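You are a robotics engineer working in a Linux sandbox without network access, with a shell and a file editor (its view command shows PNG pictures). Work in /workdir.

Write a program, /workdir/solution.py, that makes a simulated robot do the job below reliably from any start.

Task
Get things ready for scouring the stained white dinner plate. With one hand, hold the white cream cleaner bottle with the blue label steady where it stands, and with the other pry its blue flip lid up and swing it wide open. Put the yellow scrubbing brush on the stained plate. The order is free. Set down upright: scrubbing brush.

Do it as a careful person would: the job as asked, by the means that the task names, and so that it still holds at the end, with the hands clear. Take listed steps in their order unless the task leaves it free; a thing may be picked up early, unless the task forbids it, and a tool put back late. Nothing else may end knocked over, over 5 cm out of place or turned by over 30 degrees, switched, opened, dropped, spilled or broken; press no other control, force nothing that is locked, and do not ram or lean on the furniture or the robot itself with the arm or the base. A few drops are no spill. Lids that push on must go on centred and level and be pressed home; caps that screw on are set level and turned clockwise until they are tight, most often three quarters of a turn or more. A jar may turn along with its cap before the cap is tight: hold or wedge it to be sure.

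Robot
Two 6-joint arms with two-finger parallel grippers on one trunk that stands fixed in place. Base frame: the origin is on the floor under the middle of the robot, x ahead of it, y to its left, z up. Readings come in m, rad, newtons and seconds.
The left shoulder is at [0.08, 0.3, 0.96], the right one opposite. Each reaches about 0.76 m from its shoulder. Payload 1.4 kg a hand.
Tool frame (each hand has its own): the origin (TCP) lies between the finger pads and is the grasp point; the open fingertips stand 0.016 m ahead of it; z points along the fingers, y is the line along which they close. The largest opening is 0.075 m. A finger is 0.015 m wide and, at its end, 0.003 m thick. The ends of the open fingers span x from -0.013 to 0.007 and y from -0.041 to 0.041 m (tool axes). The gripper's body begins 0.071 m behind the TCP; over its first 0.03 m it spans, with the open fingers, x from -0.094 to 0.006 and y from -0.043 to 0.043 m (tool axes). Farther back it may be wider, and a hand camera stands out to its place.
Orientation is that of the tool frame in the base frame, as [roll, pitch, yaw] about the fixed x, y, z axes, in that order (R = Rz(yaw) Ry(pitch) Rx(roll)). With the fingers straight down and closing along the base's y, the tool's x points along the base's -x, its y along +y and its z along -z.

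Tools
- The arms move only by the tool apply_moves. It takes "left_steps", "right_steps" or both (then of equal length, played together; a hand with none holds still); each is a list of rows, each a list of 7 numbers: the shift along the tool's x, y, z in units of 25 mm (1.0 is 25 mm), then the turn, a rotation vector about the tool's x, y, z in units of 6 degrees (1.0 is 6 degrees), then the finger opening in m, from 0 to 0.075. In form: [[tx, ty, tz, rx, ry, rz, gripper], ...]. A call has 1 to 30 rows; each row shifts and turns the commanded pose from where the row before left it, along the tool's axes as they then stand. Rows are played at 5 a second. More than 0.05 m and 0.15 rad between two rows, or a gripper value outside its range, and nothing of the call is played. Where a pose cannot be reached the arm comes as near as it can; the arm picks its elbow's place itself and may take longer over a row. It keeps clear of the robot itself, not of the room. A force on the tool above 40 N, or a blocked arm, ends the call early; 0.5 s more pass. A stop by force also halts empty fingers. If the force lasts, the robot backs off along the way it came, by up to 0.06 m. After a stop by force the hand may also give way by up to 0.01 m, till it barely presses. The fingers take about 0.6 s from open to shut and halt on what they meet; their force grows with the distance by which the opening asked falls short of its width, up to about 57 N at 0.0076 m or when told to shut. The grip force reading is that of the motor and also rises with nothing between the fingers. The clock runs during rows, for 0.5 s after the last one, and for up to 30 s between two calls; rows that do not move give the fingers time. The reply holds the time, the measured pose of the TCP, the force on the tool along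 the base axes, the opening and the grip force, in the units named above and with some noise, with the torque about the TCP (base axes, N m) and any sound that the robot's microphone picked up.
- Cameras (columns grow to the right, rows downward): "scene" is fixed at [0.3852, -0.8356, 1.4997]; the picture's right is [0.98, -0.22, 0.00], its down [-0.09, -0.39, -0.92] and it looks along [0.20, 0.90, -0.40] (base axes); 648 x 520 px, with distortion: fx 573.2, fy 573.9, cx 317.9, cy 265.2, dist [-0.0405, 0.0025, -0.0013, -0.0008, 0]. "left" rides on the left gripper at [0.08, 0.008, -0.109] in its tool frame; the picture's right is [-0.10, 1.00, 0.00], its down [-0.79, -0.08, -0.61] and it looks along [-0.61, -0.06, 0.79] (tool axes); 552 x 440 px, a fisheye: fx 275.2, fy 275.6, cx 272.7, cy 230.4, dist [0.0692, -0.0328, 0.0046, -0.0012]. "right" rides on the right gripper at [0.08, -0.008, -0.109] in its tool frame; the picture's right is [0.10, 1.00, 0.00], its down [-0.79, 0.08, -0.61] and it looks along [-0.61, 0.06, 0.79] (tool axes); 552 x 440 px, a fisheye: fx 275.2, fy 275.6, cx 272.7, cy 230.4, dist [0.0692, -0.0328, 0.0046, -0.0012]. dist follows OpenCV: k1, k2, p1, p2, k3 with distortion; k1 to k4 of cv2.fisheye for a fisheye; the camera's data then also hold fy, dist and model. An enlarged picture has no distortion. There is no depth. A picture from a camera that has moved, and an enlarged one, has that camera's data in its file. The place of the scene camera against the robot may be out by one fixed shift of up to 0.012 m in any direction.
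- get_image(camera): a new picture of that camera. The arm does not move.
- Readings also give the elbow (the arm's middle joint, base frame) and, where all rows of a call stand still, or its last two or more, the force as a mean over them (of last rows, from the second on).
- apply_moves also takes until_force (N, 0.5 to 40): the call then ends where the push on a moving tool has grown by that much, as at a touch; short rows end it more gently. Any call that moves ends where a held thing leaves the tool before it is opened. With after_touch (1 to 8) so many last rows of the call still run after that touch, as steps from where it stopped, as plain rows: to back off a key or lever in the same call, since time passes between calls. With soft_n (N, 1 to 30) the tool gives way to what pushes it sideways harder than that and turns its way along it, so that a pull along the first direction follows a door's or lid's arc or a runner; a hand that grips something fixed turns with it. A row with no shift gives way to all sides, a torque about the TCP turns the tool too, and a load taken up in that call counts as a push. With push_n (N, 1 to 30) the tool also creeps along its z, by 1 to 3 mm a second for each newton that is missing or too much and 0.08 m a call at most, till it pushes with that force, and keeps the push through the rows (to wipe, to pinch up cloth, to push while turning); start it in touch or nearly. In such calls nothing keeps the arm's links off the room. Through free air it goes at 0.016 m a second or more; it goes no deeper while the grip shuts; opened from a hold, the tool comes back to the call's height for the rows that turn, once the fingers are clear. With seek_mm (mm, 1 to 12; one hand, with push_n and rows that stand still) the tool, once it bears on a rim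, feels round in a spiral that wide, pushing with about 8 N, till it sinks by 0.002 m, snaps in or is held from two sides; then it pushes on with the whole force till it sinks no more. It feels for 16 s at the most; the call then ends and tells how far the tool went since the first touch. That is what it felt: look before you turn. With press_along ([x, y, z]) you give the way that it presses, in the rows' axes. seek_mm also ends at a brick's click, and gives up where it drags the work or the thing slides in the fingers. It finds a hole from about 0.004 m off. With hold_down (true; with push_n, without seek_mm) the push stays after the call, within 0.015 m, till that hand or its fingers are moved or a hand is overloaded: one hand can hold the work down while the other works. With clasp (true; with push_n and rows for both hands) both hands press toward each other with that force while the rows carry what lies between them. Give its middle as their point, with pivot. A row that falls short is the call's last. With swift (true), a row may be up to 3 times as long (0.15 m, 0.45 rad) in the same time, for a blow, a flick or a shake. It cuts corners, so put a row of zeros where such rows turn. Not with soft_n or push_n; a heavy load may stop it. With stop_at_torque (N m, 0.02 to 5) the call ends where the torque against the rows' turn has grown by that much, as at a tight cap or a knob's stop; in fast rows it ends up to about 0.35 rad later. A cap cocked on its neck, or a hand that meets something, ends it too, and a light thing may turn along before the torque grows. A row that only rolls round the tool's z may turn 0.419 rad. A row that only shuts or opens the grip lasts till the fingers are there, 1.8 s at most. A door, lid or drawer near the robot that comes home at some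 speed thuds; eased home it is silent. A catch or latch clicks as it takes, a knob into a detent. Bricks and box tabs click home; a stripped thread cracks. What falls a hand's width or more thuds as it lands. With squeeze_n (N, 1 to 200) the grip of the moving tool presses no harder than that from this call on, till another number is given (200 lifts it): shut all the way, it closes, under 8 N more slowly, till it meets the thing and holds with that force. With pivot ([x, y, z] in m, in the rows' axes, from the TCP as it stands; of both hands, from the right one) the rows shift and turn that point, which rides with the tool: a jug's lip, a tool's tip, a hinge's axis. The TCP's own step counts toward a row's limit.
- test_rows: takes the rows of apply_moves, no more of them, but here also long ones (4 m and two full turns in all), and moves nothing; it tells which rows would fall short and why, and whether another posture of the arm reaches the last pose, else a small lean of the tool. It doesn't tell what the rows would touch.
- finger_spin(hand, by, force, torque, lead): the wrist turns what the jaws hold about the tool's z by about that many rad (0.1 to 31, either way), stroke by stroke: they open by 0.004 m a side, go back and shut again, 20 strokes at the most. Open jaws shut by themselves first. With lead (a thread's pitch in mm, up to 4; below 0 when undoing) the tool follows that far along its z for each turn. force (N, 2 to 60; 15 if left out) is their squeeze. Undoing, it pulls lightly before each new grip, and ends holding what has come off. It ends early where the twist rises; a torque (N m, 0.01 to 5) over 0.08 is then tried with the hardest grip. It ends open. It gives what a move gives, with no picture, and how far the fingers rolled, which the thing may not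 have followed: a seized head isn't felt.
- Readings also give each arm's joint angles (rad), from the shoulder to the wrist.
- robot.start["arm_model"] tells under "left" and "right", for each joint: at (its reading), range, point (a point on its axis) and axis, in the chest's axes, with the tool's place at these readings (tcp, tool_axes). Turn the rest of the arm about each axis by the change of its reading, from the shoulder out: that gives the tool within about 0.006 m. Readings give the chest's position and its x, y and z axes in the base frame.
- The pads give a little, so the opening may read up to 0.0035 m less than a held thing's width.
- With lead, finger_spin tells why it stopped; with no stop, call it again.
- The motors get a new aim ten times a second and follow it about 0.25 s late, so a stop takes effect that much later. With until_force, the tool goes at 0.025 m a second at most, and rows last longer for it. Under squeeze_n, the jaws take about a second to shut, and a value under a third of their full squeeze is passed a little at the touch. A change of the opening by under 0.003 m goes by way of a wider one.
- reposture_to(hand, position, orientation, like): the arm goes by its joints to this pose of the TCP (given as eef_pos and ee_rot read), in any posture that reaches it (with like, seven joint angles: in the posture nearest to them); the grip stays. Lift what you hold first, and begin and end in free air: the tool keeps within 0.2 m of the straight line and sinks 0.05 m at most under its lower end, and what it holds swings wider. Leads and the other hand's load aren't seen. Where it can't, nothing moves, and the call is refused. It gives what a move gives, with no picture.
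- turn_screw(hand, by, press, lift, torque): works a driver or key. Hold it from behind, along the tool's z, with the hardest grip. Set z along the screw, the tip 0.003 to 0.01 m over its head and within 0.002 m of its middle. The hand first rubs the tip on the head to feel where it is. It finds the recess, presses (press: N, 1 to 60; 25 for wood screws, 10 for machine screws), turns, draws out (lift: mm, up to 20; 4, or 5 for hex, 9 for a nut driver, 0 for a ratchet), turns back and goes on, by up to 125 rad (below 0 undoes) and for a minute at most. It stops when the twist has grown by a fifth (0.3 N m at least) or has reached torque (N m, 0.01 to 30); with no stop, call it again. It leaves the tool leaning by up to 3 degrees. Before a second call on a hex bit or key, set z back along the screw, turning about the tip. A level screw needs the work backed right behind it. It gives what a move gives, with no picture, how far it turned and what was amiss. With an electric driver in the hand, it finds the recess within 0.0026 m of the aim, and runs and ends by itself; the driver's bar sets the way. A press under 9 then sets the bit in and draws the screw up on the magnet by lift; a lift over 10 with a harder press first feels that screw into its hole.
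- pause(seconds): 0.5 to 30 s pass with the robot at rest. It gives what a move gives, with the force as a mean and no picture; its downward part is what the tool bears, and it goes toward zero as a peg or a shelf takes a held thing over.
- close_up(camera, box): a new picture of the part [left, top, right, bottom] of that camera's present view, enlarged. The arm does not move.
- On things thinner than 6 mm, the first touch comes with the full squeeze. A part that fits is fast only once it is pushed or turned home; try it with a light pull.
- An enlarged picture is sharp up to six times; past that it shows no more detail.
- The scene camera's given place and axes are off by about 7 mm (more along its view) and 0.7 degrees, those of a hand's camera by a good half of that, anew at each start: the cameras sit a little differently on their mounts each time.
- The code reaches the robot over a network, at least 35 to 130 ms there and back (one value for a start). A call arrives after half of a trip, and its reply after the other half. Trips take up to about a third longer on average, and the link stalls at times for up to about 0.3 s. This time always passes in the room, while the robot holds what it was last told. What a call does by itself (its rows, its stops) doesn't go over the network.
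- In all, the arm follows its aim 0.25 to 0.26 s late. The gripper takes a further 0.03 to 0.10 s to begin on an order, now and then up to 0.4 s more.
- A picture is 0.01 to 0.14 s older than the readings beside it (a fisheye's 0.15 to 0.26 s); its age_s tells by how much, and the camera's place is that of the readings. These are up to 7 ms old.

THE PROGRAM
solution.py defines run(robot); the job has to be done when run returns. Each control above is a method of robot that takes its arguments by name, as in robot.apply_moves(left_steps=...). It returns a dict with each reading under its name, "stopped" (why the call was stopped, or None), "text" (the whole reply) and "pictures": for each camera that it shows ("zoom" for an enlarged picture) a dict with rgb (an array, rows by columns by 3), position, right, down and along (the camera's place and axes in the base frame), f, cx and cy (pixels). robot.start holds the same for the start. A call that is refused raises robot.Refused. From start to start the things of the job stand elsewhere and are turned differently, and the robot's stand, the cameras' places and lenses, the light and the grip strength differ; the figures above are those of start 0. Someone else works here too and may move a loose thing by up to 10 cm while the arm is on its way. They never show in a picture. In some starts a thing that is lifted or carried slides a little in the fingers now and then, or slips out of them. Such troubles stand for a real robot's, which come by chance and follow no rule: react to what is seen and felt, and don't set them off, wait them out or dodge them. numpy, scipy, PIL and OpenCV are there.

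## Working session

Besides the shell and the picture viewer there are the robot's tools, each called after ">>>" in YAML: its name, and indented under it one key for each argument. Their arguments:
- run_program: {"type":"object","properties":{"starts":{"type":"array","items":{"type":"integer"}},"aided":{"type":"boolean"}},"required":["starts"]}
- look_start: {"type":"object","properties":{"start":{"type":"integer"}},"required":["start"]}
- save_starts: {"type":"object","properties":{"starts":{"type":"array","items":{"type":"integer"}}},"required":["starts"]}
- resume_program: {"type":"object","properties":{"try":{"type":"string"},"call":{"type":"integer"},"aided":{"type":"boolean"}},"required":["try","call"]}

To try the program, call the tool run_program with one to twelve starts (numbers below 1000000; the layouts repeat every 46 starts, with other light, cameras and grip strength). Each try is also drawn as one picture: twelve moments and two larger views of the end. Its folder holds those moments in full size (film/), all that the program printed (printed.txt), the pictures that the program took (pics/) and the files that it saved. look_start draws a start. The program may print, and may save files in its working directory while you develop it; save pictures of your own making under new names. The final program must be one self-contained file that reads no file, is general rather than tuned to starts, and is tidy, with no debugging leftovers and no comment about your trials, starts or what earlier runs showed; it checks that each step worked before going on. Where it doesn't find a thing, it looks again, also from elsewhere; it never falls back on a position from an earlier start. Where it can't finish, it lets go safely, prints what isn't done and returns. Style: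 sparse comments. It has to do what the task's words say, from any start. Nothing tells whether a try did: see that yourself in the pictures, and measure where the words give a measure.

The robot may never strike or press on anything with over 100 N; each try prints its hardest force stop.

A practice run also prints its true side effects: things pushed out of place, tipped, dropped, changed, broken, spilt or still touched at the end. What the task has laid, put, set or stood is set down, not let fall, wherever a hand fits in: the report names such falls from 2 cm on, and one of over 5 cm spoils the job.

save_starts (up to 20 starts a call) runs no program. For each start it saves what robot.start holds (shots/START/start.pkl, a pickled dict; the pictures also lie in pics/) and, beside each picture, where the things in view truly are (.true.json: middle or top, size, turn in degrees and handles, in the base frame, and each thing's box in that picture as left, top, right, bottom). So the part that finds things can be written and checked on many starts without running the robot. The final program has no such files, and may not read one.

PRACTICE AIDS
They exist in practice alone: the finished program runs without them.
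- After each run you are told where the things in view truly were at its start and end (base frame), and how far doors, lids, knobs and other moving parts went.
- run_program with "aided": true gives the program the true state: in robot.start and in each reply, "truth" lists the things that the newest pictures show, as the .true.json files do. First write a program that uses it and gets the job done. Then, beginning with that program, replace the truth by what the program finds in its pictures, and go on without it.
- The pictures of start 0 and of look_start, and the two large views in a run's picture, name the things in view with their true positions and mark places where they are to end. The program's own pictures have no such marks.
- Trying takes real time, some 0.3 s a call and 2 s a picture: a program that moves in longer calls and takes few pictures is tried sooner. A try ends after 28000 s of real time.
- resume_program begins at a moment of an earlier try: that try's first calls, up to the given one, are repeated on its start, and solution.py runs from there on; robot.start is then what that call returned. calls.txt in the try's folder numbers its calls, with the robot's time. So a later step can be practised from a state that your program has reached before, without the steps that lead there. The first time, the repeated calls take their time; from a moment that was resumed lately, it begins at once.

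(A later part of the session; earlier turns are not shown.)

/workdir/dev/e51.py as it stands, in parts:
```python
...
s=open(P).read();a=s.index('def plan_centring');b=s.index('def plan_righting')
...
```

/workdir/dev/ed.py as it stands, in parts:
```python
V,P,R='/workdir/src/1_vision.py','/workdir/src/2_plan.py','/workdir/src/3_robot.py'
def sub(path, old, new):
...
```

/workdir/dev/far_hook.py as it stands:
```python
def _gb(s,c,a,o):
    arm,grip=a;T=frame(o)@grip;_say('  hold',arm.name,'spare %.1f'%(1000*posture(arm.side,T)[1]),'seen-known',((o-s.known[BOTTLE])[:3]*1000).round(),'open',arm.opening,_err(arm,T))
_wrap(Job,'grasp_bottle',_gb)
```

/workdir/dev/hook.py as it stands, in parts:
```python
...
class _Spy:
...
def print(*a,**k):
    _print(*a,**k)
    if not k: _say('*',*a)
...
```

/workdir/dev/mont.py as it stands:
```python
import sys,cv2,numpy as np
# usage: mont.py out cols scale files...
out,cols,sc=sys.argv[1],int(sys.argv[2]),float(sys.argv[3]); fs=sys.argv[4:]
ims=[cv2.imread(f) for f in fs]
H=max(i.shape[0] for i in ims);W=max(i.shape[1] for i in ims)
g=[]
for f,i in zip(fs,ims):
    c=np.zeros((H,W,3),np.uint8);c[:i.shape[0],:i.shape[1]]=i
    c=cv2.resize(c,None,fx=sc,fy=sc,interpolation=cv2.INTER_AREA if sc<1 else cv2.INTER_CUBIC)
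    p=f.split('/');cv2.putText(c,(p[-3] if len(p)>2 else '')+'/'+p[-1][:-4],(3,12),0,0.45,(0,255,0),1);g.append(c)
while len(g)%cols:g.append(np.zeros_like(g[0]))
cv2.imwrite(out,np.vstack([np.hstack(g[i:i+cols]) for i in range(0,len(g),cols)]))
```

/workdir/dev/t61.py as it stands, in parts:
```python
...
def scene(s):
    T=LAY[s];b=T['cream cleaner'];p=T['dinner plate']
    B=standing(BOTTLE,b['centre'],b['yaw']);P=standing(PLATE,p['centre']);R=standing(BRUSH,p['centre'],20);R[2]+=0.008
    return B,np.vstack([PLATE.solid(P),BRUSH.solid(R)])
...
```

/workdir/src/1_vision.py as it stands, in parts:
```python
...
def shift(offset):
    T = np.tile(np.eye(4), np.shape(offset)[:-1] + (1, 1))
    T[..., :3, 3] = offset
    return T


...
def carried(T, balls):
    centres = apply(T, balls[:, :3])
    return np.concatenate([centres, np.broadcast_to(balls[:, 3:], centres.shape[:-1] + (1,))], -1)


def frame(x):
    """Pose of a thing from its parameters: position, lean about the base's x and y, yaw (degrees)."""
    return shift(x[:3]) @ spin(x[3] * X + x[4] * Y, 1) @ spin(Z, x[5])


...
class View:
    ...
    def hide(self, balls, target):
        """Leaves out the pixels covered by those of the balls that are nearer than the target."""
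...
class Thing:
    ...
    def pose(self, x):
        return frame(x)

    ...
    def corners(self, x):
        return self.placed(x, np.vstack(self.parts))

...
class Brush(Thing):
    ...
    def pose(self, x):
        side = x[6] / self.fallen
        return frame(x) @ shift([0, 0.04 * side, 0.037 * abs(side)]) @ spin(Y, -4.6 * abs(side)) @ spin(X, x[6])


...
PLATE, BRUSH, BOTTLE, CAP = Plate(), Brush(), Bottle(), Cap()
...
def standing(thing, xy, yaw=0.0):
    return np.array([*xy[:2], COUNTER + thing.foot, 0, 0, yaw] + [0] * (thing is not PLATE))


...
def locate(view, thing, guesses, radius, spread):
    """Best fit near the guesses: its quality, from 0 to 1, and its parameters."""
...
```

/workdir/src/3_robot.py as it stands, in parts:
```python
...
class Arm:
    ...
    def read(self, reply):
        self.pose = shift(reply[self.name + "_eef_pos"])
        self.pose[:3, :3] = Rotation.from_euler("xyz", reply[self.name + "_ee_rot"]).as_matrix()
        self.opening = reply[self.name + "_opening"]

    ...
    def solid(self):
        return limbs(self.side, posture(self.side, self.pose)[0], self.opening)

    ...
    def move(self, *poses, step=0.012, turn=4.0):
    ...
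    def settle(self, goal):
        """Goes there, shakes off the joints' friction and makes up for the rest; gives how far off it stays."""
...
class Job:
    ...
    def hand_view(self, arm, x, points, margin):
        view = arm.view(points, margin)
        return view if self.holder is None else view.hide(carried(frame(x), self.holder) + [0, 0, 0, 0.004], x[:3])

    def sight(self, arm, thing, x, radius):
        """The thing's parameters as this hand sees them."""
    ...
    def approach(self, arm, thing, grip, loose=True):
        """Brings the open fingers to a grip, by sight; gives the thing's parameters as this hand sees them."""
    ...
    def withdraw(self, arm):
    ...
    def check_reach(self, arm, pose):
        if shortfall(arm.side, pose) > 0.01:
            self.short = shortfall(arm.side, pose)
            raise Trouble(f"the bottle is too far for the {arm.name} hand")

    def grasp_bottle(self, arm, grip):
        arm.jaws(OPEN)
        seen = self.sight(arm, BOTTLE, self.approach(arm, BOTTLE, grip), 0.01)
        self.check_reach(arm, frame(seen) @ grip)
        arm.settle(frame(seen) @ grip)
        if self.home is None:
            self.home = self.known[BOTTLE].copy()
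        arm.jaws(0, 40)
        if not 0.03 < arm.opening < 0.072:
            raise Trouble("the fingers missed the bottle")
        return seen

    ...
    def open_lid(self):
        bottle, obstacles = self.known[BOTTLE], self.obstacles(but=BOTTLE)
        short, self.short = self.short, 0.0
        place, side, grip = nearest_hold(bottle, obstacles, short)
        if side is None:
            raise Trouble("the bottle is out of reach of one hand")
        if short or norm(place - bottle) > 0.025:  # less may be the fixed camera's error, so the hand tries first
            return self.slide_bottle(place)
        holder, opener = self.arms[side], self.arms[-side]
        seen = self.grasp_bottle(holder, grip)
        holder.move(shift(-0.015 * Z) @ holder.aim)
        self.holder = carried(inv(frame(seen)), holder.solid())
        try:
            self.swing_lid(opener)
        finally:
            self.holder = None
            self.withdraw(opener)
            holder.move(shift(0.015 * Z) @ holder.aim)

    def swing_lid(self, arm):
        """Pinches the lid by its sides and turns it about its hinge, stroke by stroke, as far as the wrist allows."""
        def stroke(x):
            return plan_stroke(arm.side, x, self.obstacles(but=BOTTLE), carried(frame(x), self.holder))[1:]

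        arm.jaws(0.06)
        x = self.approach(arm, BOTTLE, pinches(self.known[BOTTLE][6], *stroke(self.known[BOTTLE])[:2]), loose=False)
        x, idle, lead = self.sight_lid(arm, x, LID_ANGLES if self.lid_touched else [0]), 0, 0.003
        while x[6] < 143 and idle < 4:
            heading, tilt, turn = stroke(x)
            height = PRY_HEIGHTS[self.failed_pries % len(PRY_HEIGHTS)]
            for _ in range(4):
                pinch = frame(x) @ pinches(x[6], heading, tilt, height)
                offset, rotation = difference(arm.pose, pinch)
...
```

```bash
cd /workdir; cat > dev/t71.py <<'E'
import re,glob,numpy as np
rows=[]
for f in sorted(glob.glob('runs/0[4-6]*_start*/dbg.txt')):
    L=open(f).read().split('\n');seq=[];z=None
    for l in L:
        m=re.match(r'plan hold [\d.]+ (-?\d) h(-?\d+) t(-?\d+) r-?\d+ z(-?\d+)',l)
        if m: z=int(m[4])
        m=re.match(r'fit\d+ c\d+ (\w+) q([\d.]+) \[(\S+) (\S+) (\S+)\|(\S+) (\S+) (\S+?)\|(\S+)\] true (\[.*\]|-) (\w) ?(\S*)',l)
        if not m: continue
        x=np.array([float(m[k]) for k in range(3,9)])
        if m[1]=='Bottle' and m[11]=='H':
            seq.append((float(m[2]),x))
            if m[12]=='0.01' and len(seq)>3 and z is not None: rows.append((f[5:-8],z,[s[0] for s in seq[-4:]],[(b[1]-a[1])[:3] for a,b in zip(seq[-4:],seq[-3:])]))
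for sh in (0,1):
    r=[x for x in rows if (x[1]>-60)==sh]
    print('shoulder' if sh else 'body',len(r))
    for k in range(3):
        d=[np.linalg.norm(x[3][k]) for x in r];q=[x[2][k+1] for x in r]
        print('  ',k,'q',np.percentile(q,[0,10,50,90]).round(2),'jump',np.percentile(d,[50,75,90,97,100]).round(1))
    print([(x[0],x[2],x[3][1].tolist(),x[3][2].tolist()) for x in r if np.linalg.norm(x[3][1])>3.5])
E
python dev/t71.py; sed -n 436,452p runs/066_start1085/calls.txt | cut -c1-150
```

```text
body 85
   0 q [0.67 0.72 0.77 0.79] jump [2.8 3.5 4.4 5.4 5.8]
   1 q [0.56 0.7  0.74 0.77] jump [1.4 2.2 2.4 3.4 4.2]
   2 q [0.45 0.56 0.63 0.72] jump [1.7 2.4 3.  4.  4.7]
[('045_start206', [0.73, 0.75, 0.73, 0.72], [-2.0, 1.0, -3.0], [-1.0, 0.0, -3.0]), ('045_start207', [0.76, 0.76, 0.75, 0.71], [1.0, -1.0, 4.0], [2.0, 3.0, 3.0]), ('060_start574', [0.76, 0.76, 0.74, 0.72], [-2.0, 1.0, -3.0], [-2.0, 1.0, -2.0])]
shoulder 74
   0 q [0.67 0.73 0.78 0.81] jump [2.9 3.4 4.3 4.8 5.2]
   1 q [0.53 0.57 0.62 0.78] jump [ 1.7  2.4  4.   7.1 11.5]
   2 q [0.37 0.43 0.51 0.61] jump [ 2.2  3.   5.8 11.  13.3]
[('040_start99', [0.76, 0.69, 0.61, 0.52], [1.0, 2.0, 7.0], [1.0, -3.0, 1.0]), ('040_start99', [0.66, 0.73, 0.62, 0.47], [0.0, 3.0, 7.0], [1.0, -4.0, 1.0]), ('040_start99', [0.79, 0.71, 0.62, 0.5], [2.0, 1.0, 4.0], [-1.0, -2.0, 0.0]), ('056_start263', [0.76, 0.79, 0.56, 0.45], [-2.0, -2.0, -3.0], [0.0, -1.0, 1.0]), ('060_start579', [0.73, 0.68, 0.53, 0.37], [-1.0, 1.0, 6.0], [5.0, -3.0, -1.0]), ('065_start907', [0.66, 0.76, 0.57, 0.54], [-2.0, -2.0, -3.0], [0.0, -1.0, -1.0]), ('065_start999', [0.77, 0.81, 0.56, 0.44], [-1.0, -2.0, -3.0], [-1.0, 0.0, 0.0]), ('066_start1052', [0.73, 0.75, 0.59, 0.52], [-4.0, -6.0, -9.0], [1.0, -1.0, 1.0]), ('066_start907', [0.62, 0.78, 0.57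, 0.52], [-2.0, -2.0, -3.0], [1.0, -1.0, 0.0])]
436 660.9 s apply_moves
437 663.2 s apply_moves
438 663.3 s close_up
439 666.1 s apply_moves
440 669.0 s apply_moves
441 670.4 s apply_moves
442 670.5 s close_up
443 671.9 s apply_moves
444 674.2 s apply_moves
445 679.5 s apply_moves
446 680.5 s apply_moves
447 681.8 s apply_moves
448 684.2 s apply_moves
449 690.8 s apply_moves
450 690.9 s get_image
451 691.2 s close_up
452 691.3 s get_image
```

```bash
cd /workdir; r=runs/066_start1085; python dev/mont.py dev/m.png 3 0.6 $r/fit76.jpg $r/fit77.jpg $r/fit78.jpg $r/fit81.jpg $r/fit82.jpg $r/fit85.jpg; grep -n "Bottle.* H " runs/066_start1052/dbg.txt | head -5 | cut -c1-150
```

```text
30:fit16 c79 Bottle q0.73 [543 300 1115|2.3 -2.2 311.5|-0] true [533 294 1106|0.0 0.0 -53.0|-0] H 0.05
32:fit17 c86 Bottle q0.75 [543 298 1119|1.5 -0.6 309.9|0] true [533 294 1106|0.0 0.0 -53.0|-0] H 0.015
34:fit18 c89 Bottle q0.59 [539 292 1110|-0.5 1.6 309.1|0] true [533 294 1106|0.0 0.0 -53.0|-0] H 0.015
36:fit19 c94 Bottle q0.52 [540 291 1111|-0.4 1.8 307.6|-0] true [533 294 1106|0.0 0.0 -53.0|-0] H 0.01
40:fit20 c104 Bottle q0.75 [540 295 1100|1.1 1.7 305.7|-0] true [533 294 1106|0.0 0.0 -54.0|-0] H 0.05
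```

View /workdir/dev/m.png

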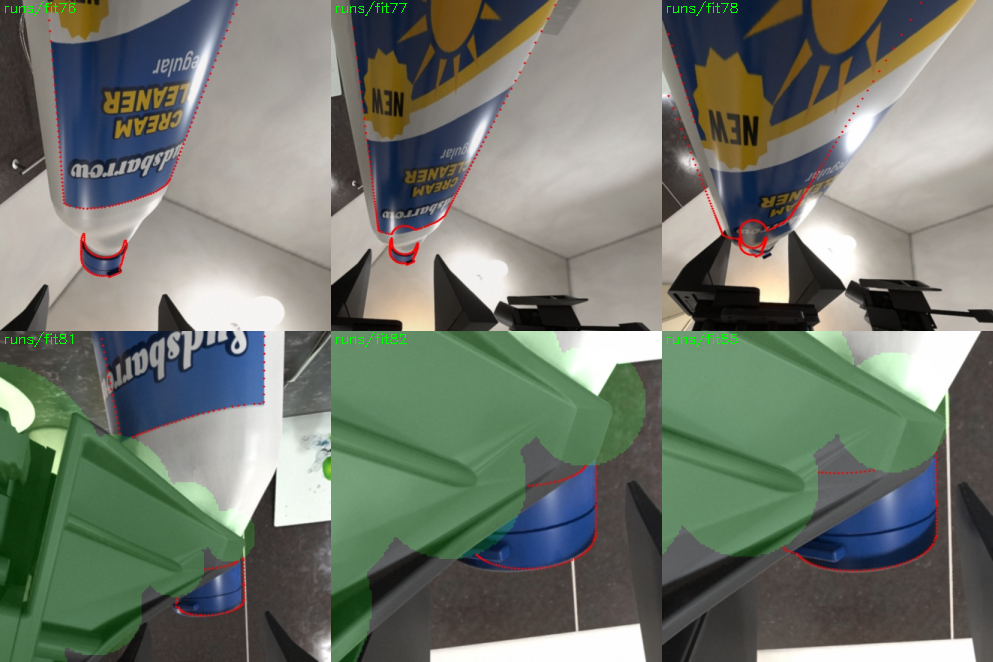

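```bash
cd /workdir; cp -r src src_v7a; python - <<'E'
p='src/3_robot.py';s=open(p).read()
s=s.replace('''        seen = self.sight(arm, BOTTLE, self.approach(arm, BOTTLE, grip), 0.01)
        self.check_reach(arm, frame(seen) @ grip)
        arm.settle(frame(seen) @ grip)
''','''        seen = self.approach(arm, BOTTLE, grip)
        self.check_reach(arm, frame(seen) @ grip)
''')
s=s.replace('''        self.holder = carried(inv(frame(seen)), holder.solid())
        try:
            self.swing_lid(opener)
        finally:
            self.holder = None
            self.withdraw(opener)
            holder.move(shift(0.015 * Z) @ holder.aim)
''','''        self.holder = carried(inv(frame(seen)), holder.solid())
        try:
            self.swing_lid(opener)
        finally:
            self.withdraw(opener)
            holder.move(shift(0.015 * Z) @ holder.aim)
            self.straighten(holder, opener)

    def lean(self, arm):
        """How the held bottle leans as this hand sees it: a stroke can tip it about the line of its hinge."""
        x = self.known[BOTTLE]
        guesses = [np.r_[x[:3], -angle * frame(x)[:2, 0], x[5:]] for angle in (0, 6, 12, 18)]
        view = self.hand_view(arm, x, BOTTLE.corners(x), 0.07)
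        quality, seen = locate(view, BOTTLE, guesses, 0.05, [0.03, 0.03, 0.03, 10, 10, 5, 0.2])
        return seen[3:5] * (quality > BOTTLE.sure)

    def straighten(self, holder, opener):
        lean, self.holder = self.lean(opener), None
        if norm(lean) > 7:
            holder.move(frame(np.r_[holder.pose[:3, 3], -lean, 0]) @ shift(-holder.pose[:3, 3]) @ holder.aim, turn=2)
''')
open(p,'w').write(s)
E
cat > dev/lean_hook.py <<'E'

def run(robot):
    robot=_Spy(robot);job=Job(robot)
    job.arms[1].camera.error=np.array([-2.8,-5.6,4.4])/1000;job.arms[-1].camera.error=np.array([0.4,-3.2,8.5])/1000
    job.known[BOTTLE]=np.array([.579,.231,1.105,0,0,302,145]);job.known[PLATE]=standing(PLATE,[.793,-.084])
    holder,opener=job.arms[-1],job.arms[1];holder.jaw=0
    job.holder=carried(inv(frame(np.array([.604,.230,1.104,-1.6,1.5,300.8]))),holder.solid())
    x=job.known[BOTTLE]
    guesses = [np.r_[x[:3], -angle * frame(x)[:2, 0], x[5:]] for angle in (0, 6, 12, 18)]
    view=job.scene.view(np.eye(4),BOTTLE.corners(x),0.07).hide(holder.solid(),x[:3])
    locate(view, BOTTLE, guesses, 0.05, [0.03, 0.03, 0.03, 10, 10, 5, 0.2])
    job.lean(opener)
    holder.move(shift(0.015 * Z) @ holder.aim)
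    job.straighten(holder,opener)
    job.lean(opener)
    holder.exit=0.055,0.02;job.withdraw(holder)
    job.lean(opener)
E
bash dev/build.sh 0 dev/lean_hook.py
```

```text
(no output)
```

>>> resume_program:
  try: "066_start1085"
  call: 445
  aided: true

```text
start 1085: the program ran to its end; ended at 693 s after 12 calls; force stops 0; side effects: cream cleaner tipped; cream cleaner was pushed out of place; picture: runs/067_start1085/film.png
truly, at the start (base frame, m): cream cleaner middle [0.632, 0.268, 1.003], turned -62.0 degrees; cream cleaner flip lid middle [0.632, 0.268, 1.11], turned to -0.0 degrees (shut 0.0, open 150.0); scrubbing brush middle [0.573, -0.041, 0.942], turned -93.0 degrees; dinner plate middle [0.803, -0.082, 0.912], turned 86.0 degrees; dishwasher power button middle [0.445, 0.23, 0.771], slid to -0.0 (shut 0.0, open 0.002); dishwasher program dial middle [0.436, 0.17, 0.777], turned to 0.0 degrees (shut 0.0, open 240.0); dishwasher start button middle [0.445, -0.11, 0.771], slid to -0.0 (shut 0.0, open 0.002); middle cupboard drawer middle [0.656, -0.436, 0.771], slid to 0.0 (shut 0.0, open 0.473)
truly, at the end (base frame, m): cream cleaner middle [0.661, 0.264, 0.923], turned -60.0 degrees; cream cleaner flip lid middle [0.754, 0.318, 0.923], turned to 0.0 degrees (shut 0.0, open 150.0); scrubbing brush middle [0.798, -0.089, 0.948], turned -164.0 degrees; dinner plate middle [0.802, -0.082, 0.912], turned 86.0 degrees; dishwasher power button middle [0.445, 0.23, 0.771], slid to -0.0 (shut 0.0, open 0.002); dishwasher program dial middle [0.436, 0.17, 0.777], turned to 0.0 degrees (shut 0.0, open 240.0)
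truly, parts that move: cream cleaner flip lid turns from 0 (shut) to 150 (open) degrees: -0 at the start, -0 to 145.9 on the way, 0 at the end; dishwasher power button slides from 0 (shut) to 2 (open) mm: -0 at the start, -0 to -0 on the way, -0 at the end; dishwasher program dial turns from 0 (shut) to 240 (open) degrees: 0 at the start, 0 to 0 on the way, 0 at the end; dishwasher start button slides from 0 (shut) to 2 (open) mm: -0 at the start, -0 to -0 on the way, -0 at the end; middle cupboard drawer slides from 0 (shut) to 473 (open) mm: 0 at the start, 0 to 0 on the way, 0 at the end; pull nozzle slides from 0 (shut) to 4 (open) mm: -0 at the start, -0 to -0 on the way, -0 at the end
```

```bash
cd /workdir; r=runs/067_start1085; cat $r/dbg.txt | cut -c1-200; python dev/mont.py dev/m.png 3 0.6 $r/fit0*.jpg
```

```text
fit01 c2 Bottle q0.48 [591 249 1095|-3.9 10.1 299.0|145] true [578 218 1106|12.0 0.0 -60.0|146] H 0.05
fit02 c4 Bottle q0.60 [603 229 1109|-7.4 8.6 301.5|145] true [578 218 1106|12.0 0.0 -60.0|146] H 0.05
fit03 c6 Bottle q0.58 [605 231 1109|-7.9 9.1 301.5|145] true [579 219 1106|13.0 0.0 -60.0|146] H 0.05
fit04 c7 Bottle q0.60 [605 231 1109|-8.1 9.1 300.5|145] true [579 219 1106|13.0 0.0 -60.0|146] H 0.05
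fit05 c12 Bottle q0.10 [575 272 1086|6.5 -1.7 301.2|145] true [661 264 1026|90.0 0.0 -60.0|0] H 0.05
```

View /workdir/dev/m.png

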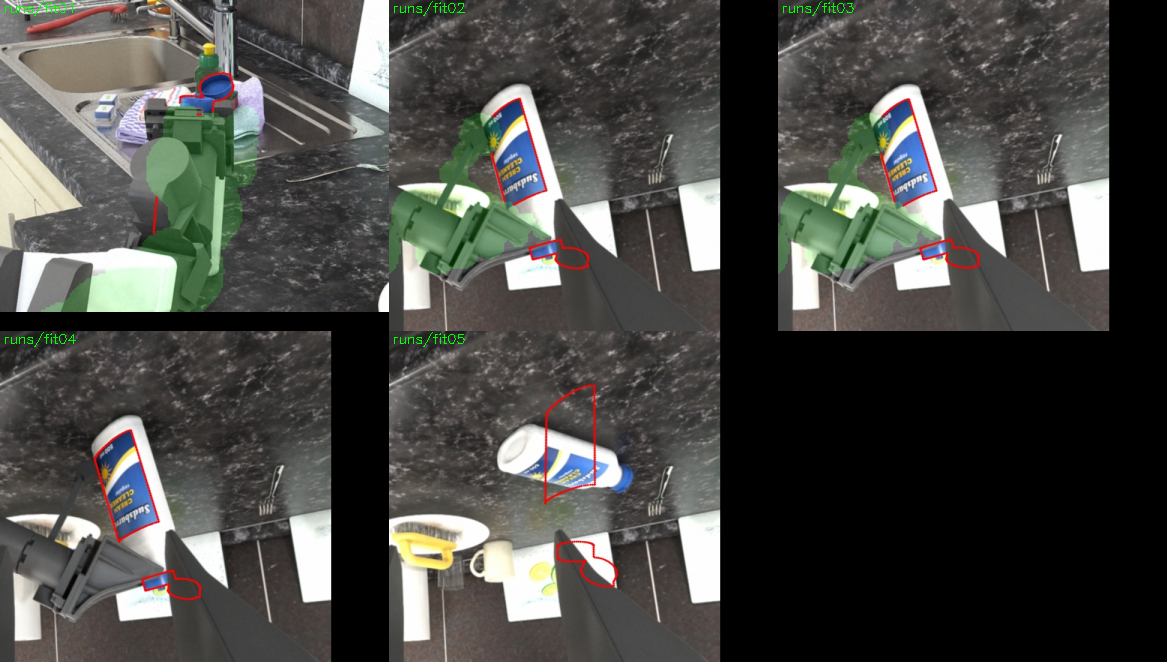

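```bash
cd /workdir; sed -i 's/return seen\[3:5\] \* (quality > BOTTLE.sure)/return seen[3:5] * (quality > BOTTLE.likely)/' src/3_robot.py; bash dev/build.sh 0 dev/lean_hook.py
```

```text
(no output)
```

>>> resume_program:
  try: "066_start1085"
  call: 445
  aided: true

```text
start 1085: the program ran to its end; ended at 695 s after 13 calls; force stops 0; side effects: cream cleaner was pushed out of place; picture: runs/068_start1085/film.png
truly, at the start (base frame, m): cream cleaner middle [0.632, 0.268, 1.003], turned -62.0 degrees; cream cleaner flip lid middle [0.632, 0.268, 1.11], turned to -0.0 degrees (shut 0.0, open 150.0); scrubbing brush middle [0.573, -0.041, 0.942], turned -93.0 degrees; dinner plate middle [0.803, -0.082, 0.912], turned 86.0 degrees; dishwasher power button middle [0.445, 0.23, 0.771], slid to -0.0 (shut 0.0, open 0.002); dishwasher program dial middle [0.436, 0.17, 0.777], turned to 0.0 degrees (shut 0.0, open 240.0); dishwasher start button middle [0.445, -0.11, 0.771], slid to -0.0 (shut 0.0, open 0.002); middle cupboard drawer middle [0.656, -0.436, 0.771], slid to 0.0 (shut 0.0, open 0.473)
truly, at the end (base frame, m): cream cleaner middle [0.572, 0.212, 1.003], turned -59.0 degrees; cream cleaner flip lid middle [0.606, 0.232, 1.115], turned to 145.9 degrees (shut 0.0, open 150.0); scrubbing brush middle [0.798, -0.089, 0.948], turned -164.0 degrees; dinner plate middle [0.802, -0.082, 0.912], turned 86.0 degrees; dishwasher power button middle [0.445, 0.23, 0.771], slid to -0.0 (shut 0.0, open 0.002); dishwasher program dial middle [0.436, 0.17, 0.777], turned to 0.0 degrees (shut 0.0, open 240.0)
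truly, parts that move: cream cleaner flip lid turns from 0 (shut) to 150 (open) degrees: -0 at the start, -0 to 145.9 on the way, 145.9 at the end; dishwasher power button slides from 0 (shut) to 2 (open) mm: -0 at the start, -0 to -0 on the way, -0 at the end; dishwasher program dial turns from 0 (shut) to 240 (open) degrees: 0 at the start, 0 to 0 on the way, 0 at the end; dishwasher start button slides from 0 (shut) to 2 (open) mm: -0 at the start, -0 to -0 on the way, -0 at the end; middle cupboard drawer slides from 0 (shut) to 473 (open) mm: 0 at the start, 0 to 0 on the way, 0 at the end
```

```bash
cd /workdir; r=runs/068_start1085; cat $r/dbg.txt | cut -c1-200
```

```text
fit01 c2 Bottle q0.48 [590 247 1096|-4.1 10.1 299.0|145] true [578 218 1106|12.0 0.0 -60.0|146] H 0.05
fit02 c4 Bottle q0.60 [603 229 1109|-7.4 8.6 301.4|145] true [578 218 1106|12.0 0.0 -60.0|146] H 0.05
fit03 c6 Bottle q0.58 [605 231 1109|-7.9 9.1 301.5|145] true [579 219 1106|13.0 0.0 -60.0|146] H 0.05
fit04 c8 Bottle q0.69 [586 216 1111|-1.8 1.1 301.2|145] true [576 215 1106|2.0 0.0 -60.0|146] H 0.05
fit05 c13 Bottle q0.76 [579 210 1110|-0.4 -1.1 300.8|145] true [572 212 1106|0.0 0.0 -59.0|146] H 0.05
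```

```bash
cd /workdir; python - <<'E'
p='src/3_robot.py';s=open(p).read()
a=s.index('''        finally:
            self.withdraw(opener)
''');b=s.index('    def swing_lid(self, arm):')
s=s[:a]+'''        finally:
            self.holder = None
            self.withdraw(opener)
            holder.move(shift(0.015 * Z) @ holder.aim)
            self.straighten(holder, opener)

    def straighten(self, holder, opener):
        """A stroke can tip the bottle in the grip, about the line of its hinge; if so, this stands it up again."""
        x, pivot = self.known[BOTTLE], holder.pose[:3, 3]
        guesses = [np.r_[x[:3], -angle * frame(x)[:2, 0], x[5:]] for angle in (0, 6, 12, 18)]
        view = opener.view(BOTTLE.corners(x), 0.07).hide(holder.solid(), x[:3])
        quality, seen = locate(view, BOTTLE, guesses, 0.05, [0.03, 0.03, 0.03, 10, 10, 5, 0.2])
        if quality > BOTTLE.likely and norm(seen[3:5]) > 7:
            holder.move(frame(np.r_[pivot, -seen[3:5], 0]) @ shift(-pivot) @ holder.aim, turn=2)

'''+s[b:]
open(p,'w').write(s)
E
bash dev/build.sh 0 dev/far_hook.py; python -c "
for l in (27,7,25,33,38,40,35,8,4,23): print(l,[l+46*k for k in (25,26,27)])"; cat dev/sum.py | head -40
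```

```text
27 [1177, 1223, 1269]
7 [1157, 1203, 1249]
25 [1175, 1221, 1267]
33 [1183, 1229, 1275]
38 [1188, 1234, 1280]
40 [1190, 1236, 1282]
35 [1185, 1231, 1277]
8 [1158, 1204, 1250]
4 [1154, 1200, 1246]
23 [1173, 1219, 1265]
import sys,glob,re,os
runs=sorted(glob.glob('/workdir/runs/*'));k=sys.argv[1] if len(sys.argv)>1 else runs[-1].split('/')[-1][:3]
for d in sorted(glob.glob(f'/workdir/runs/{k}_*'),key=lambda d:int(d.split('start')[1])):
    s=int(d.split('start')[1]);o=[f'{s}({s%46})'];low=[]
    if len(sys.argv)>2 and str(s) not in sys.argv[2:]: continue
    for l in open(d+'/dbg.txt') if os.path.exists(d+'/dbg.txt') else []:
        l=l.strip()
        if l.startswith('plan'): o.append('|'+re.sub(r' \[.*','',l[5:]))
        elif l.startswith('fit'):
            q=float(re.search(r'q([\d.]+)',l)[1]);n=l.split()[2]
            if q<0.45 and not l.endswith('S 0.11') and not l.endswith('S 0.04'): o.append(f'{l[3:5]}{n[:2]}q{q}')
            if n=='Cap':
                a=re.findall(r'\|(-?\d+)\]',l);t=re.search(r'true \[.*?\|([\d.]+)',l)
                e=('S' if ' S' in l else '')+f'{abs(int(a[0]))}'+(f'/{abs(int(a[1]))}' if len(a)>1 else '')+(f'^{t[1]}' if t and float(t[1])>2 else '')
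                if o[-1]!=e: o.append(e)
        elif 'jaws' in l:
            w=float(re.search(r'\) ([\d.]+) ',l)[1]);o.append(f'J{w*1000:.0f}')
        elif re.match(r'c\d+ ',l): o.append('!'+re.sub(r"apply_moves|None|hand out of reach, approached as far as the arm can|the commanded pose is now the measured one|\(1 is at the shoulder\)",'',l)[:110].replace('stopped in','').replace('the held thing left the tool','SLIP'))
        elif l.startswith('*') and 'was stopped' not in l: o.append(l[:60])
    print(' '.join(o))
```

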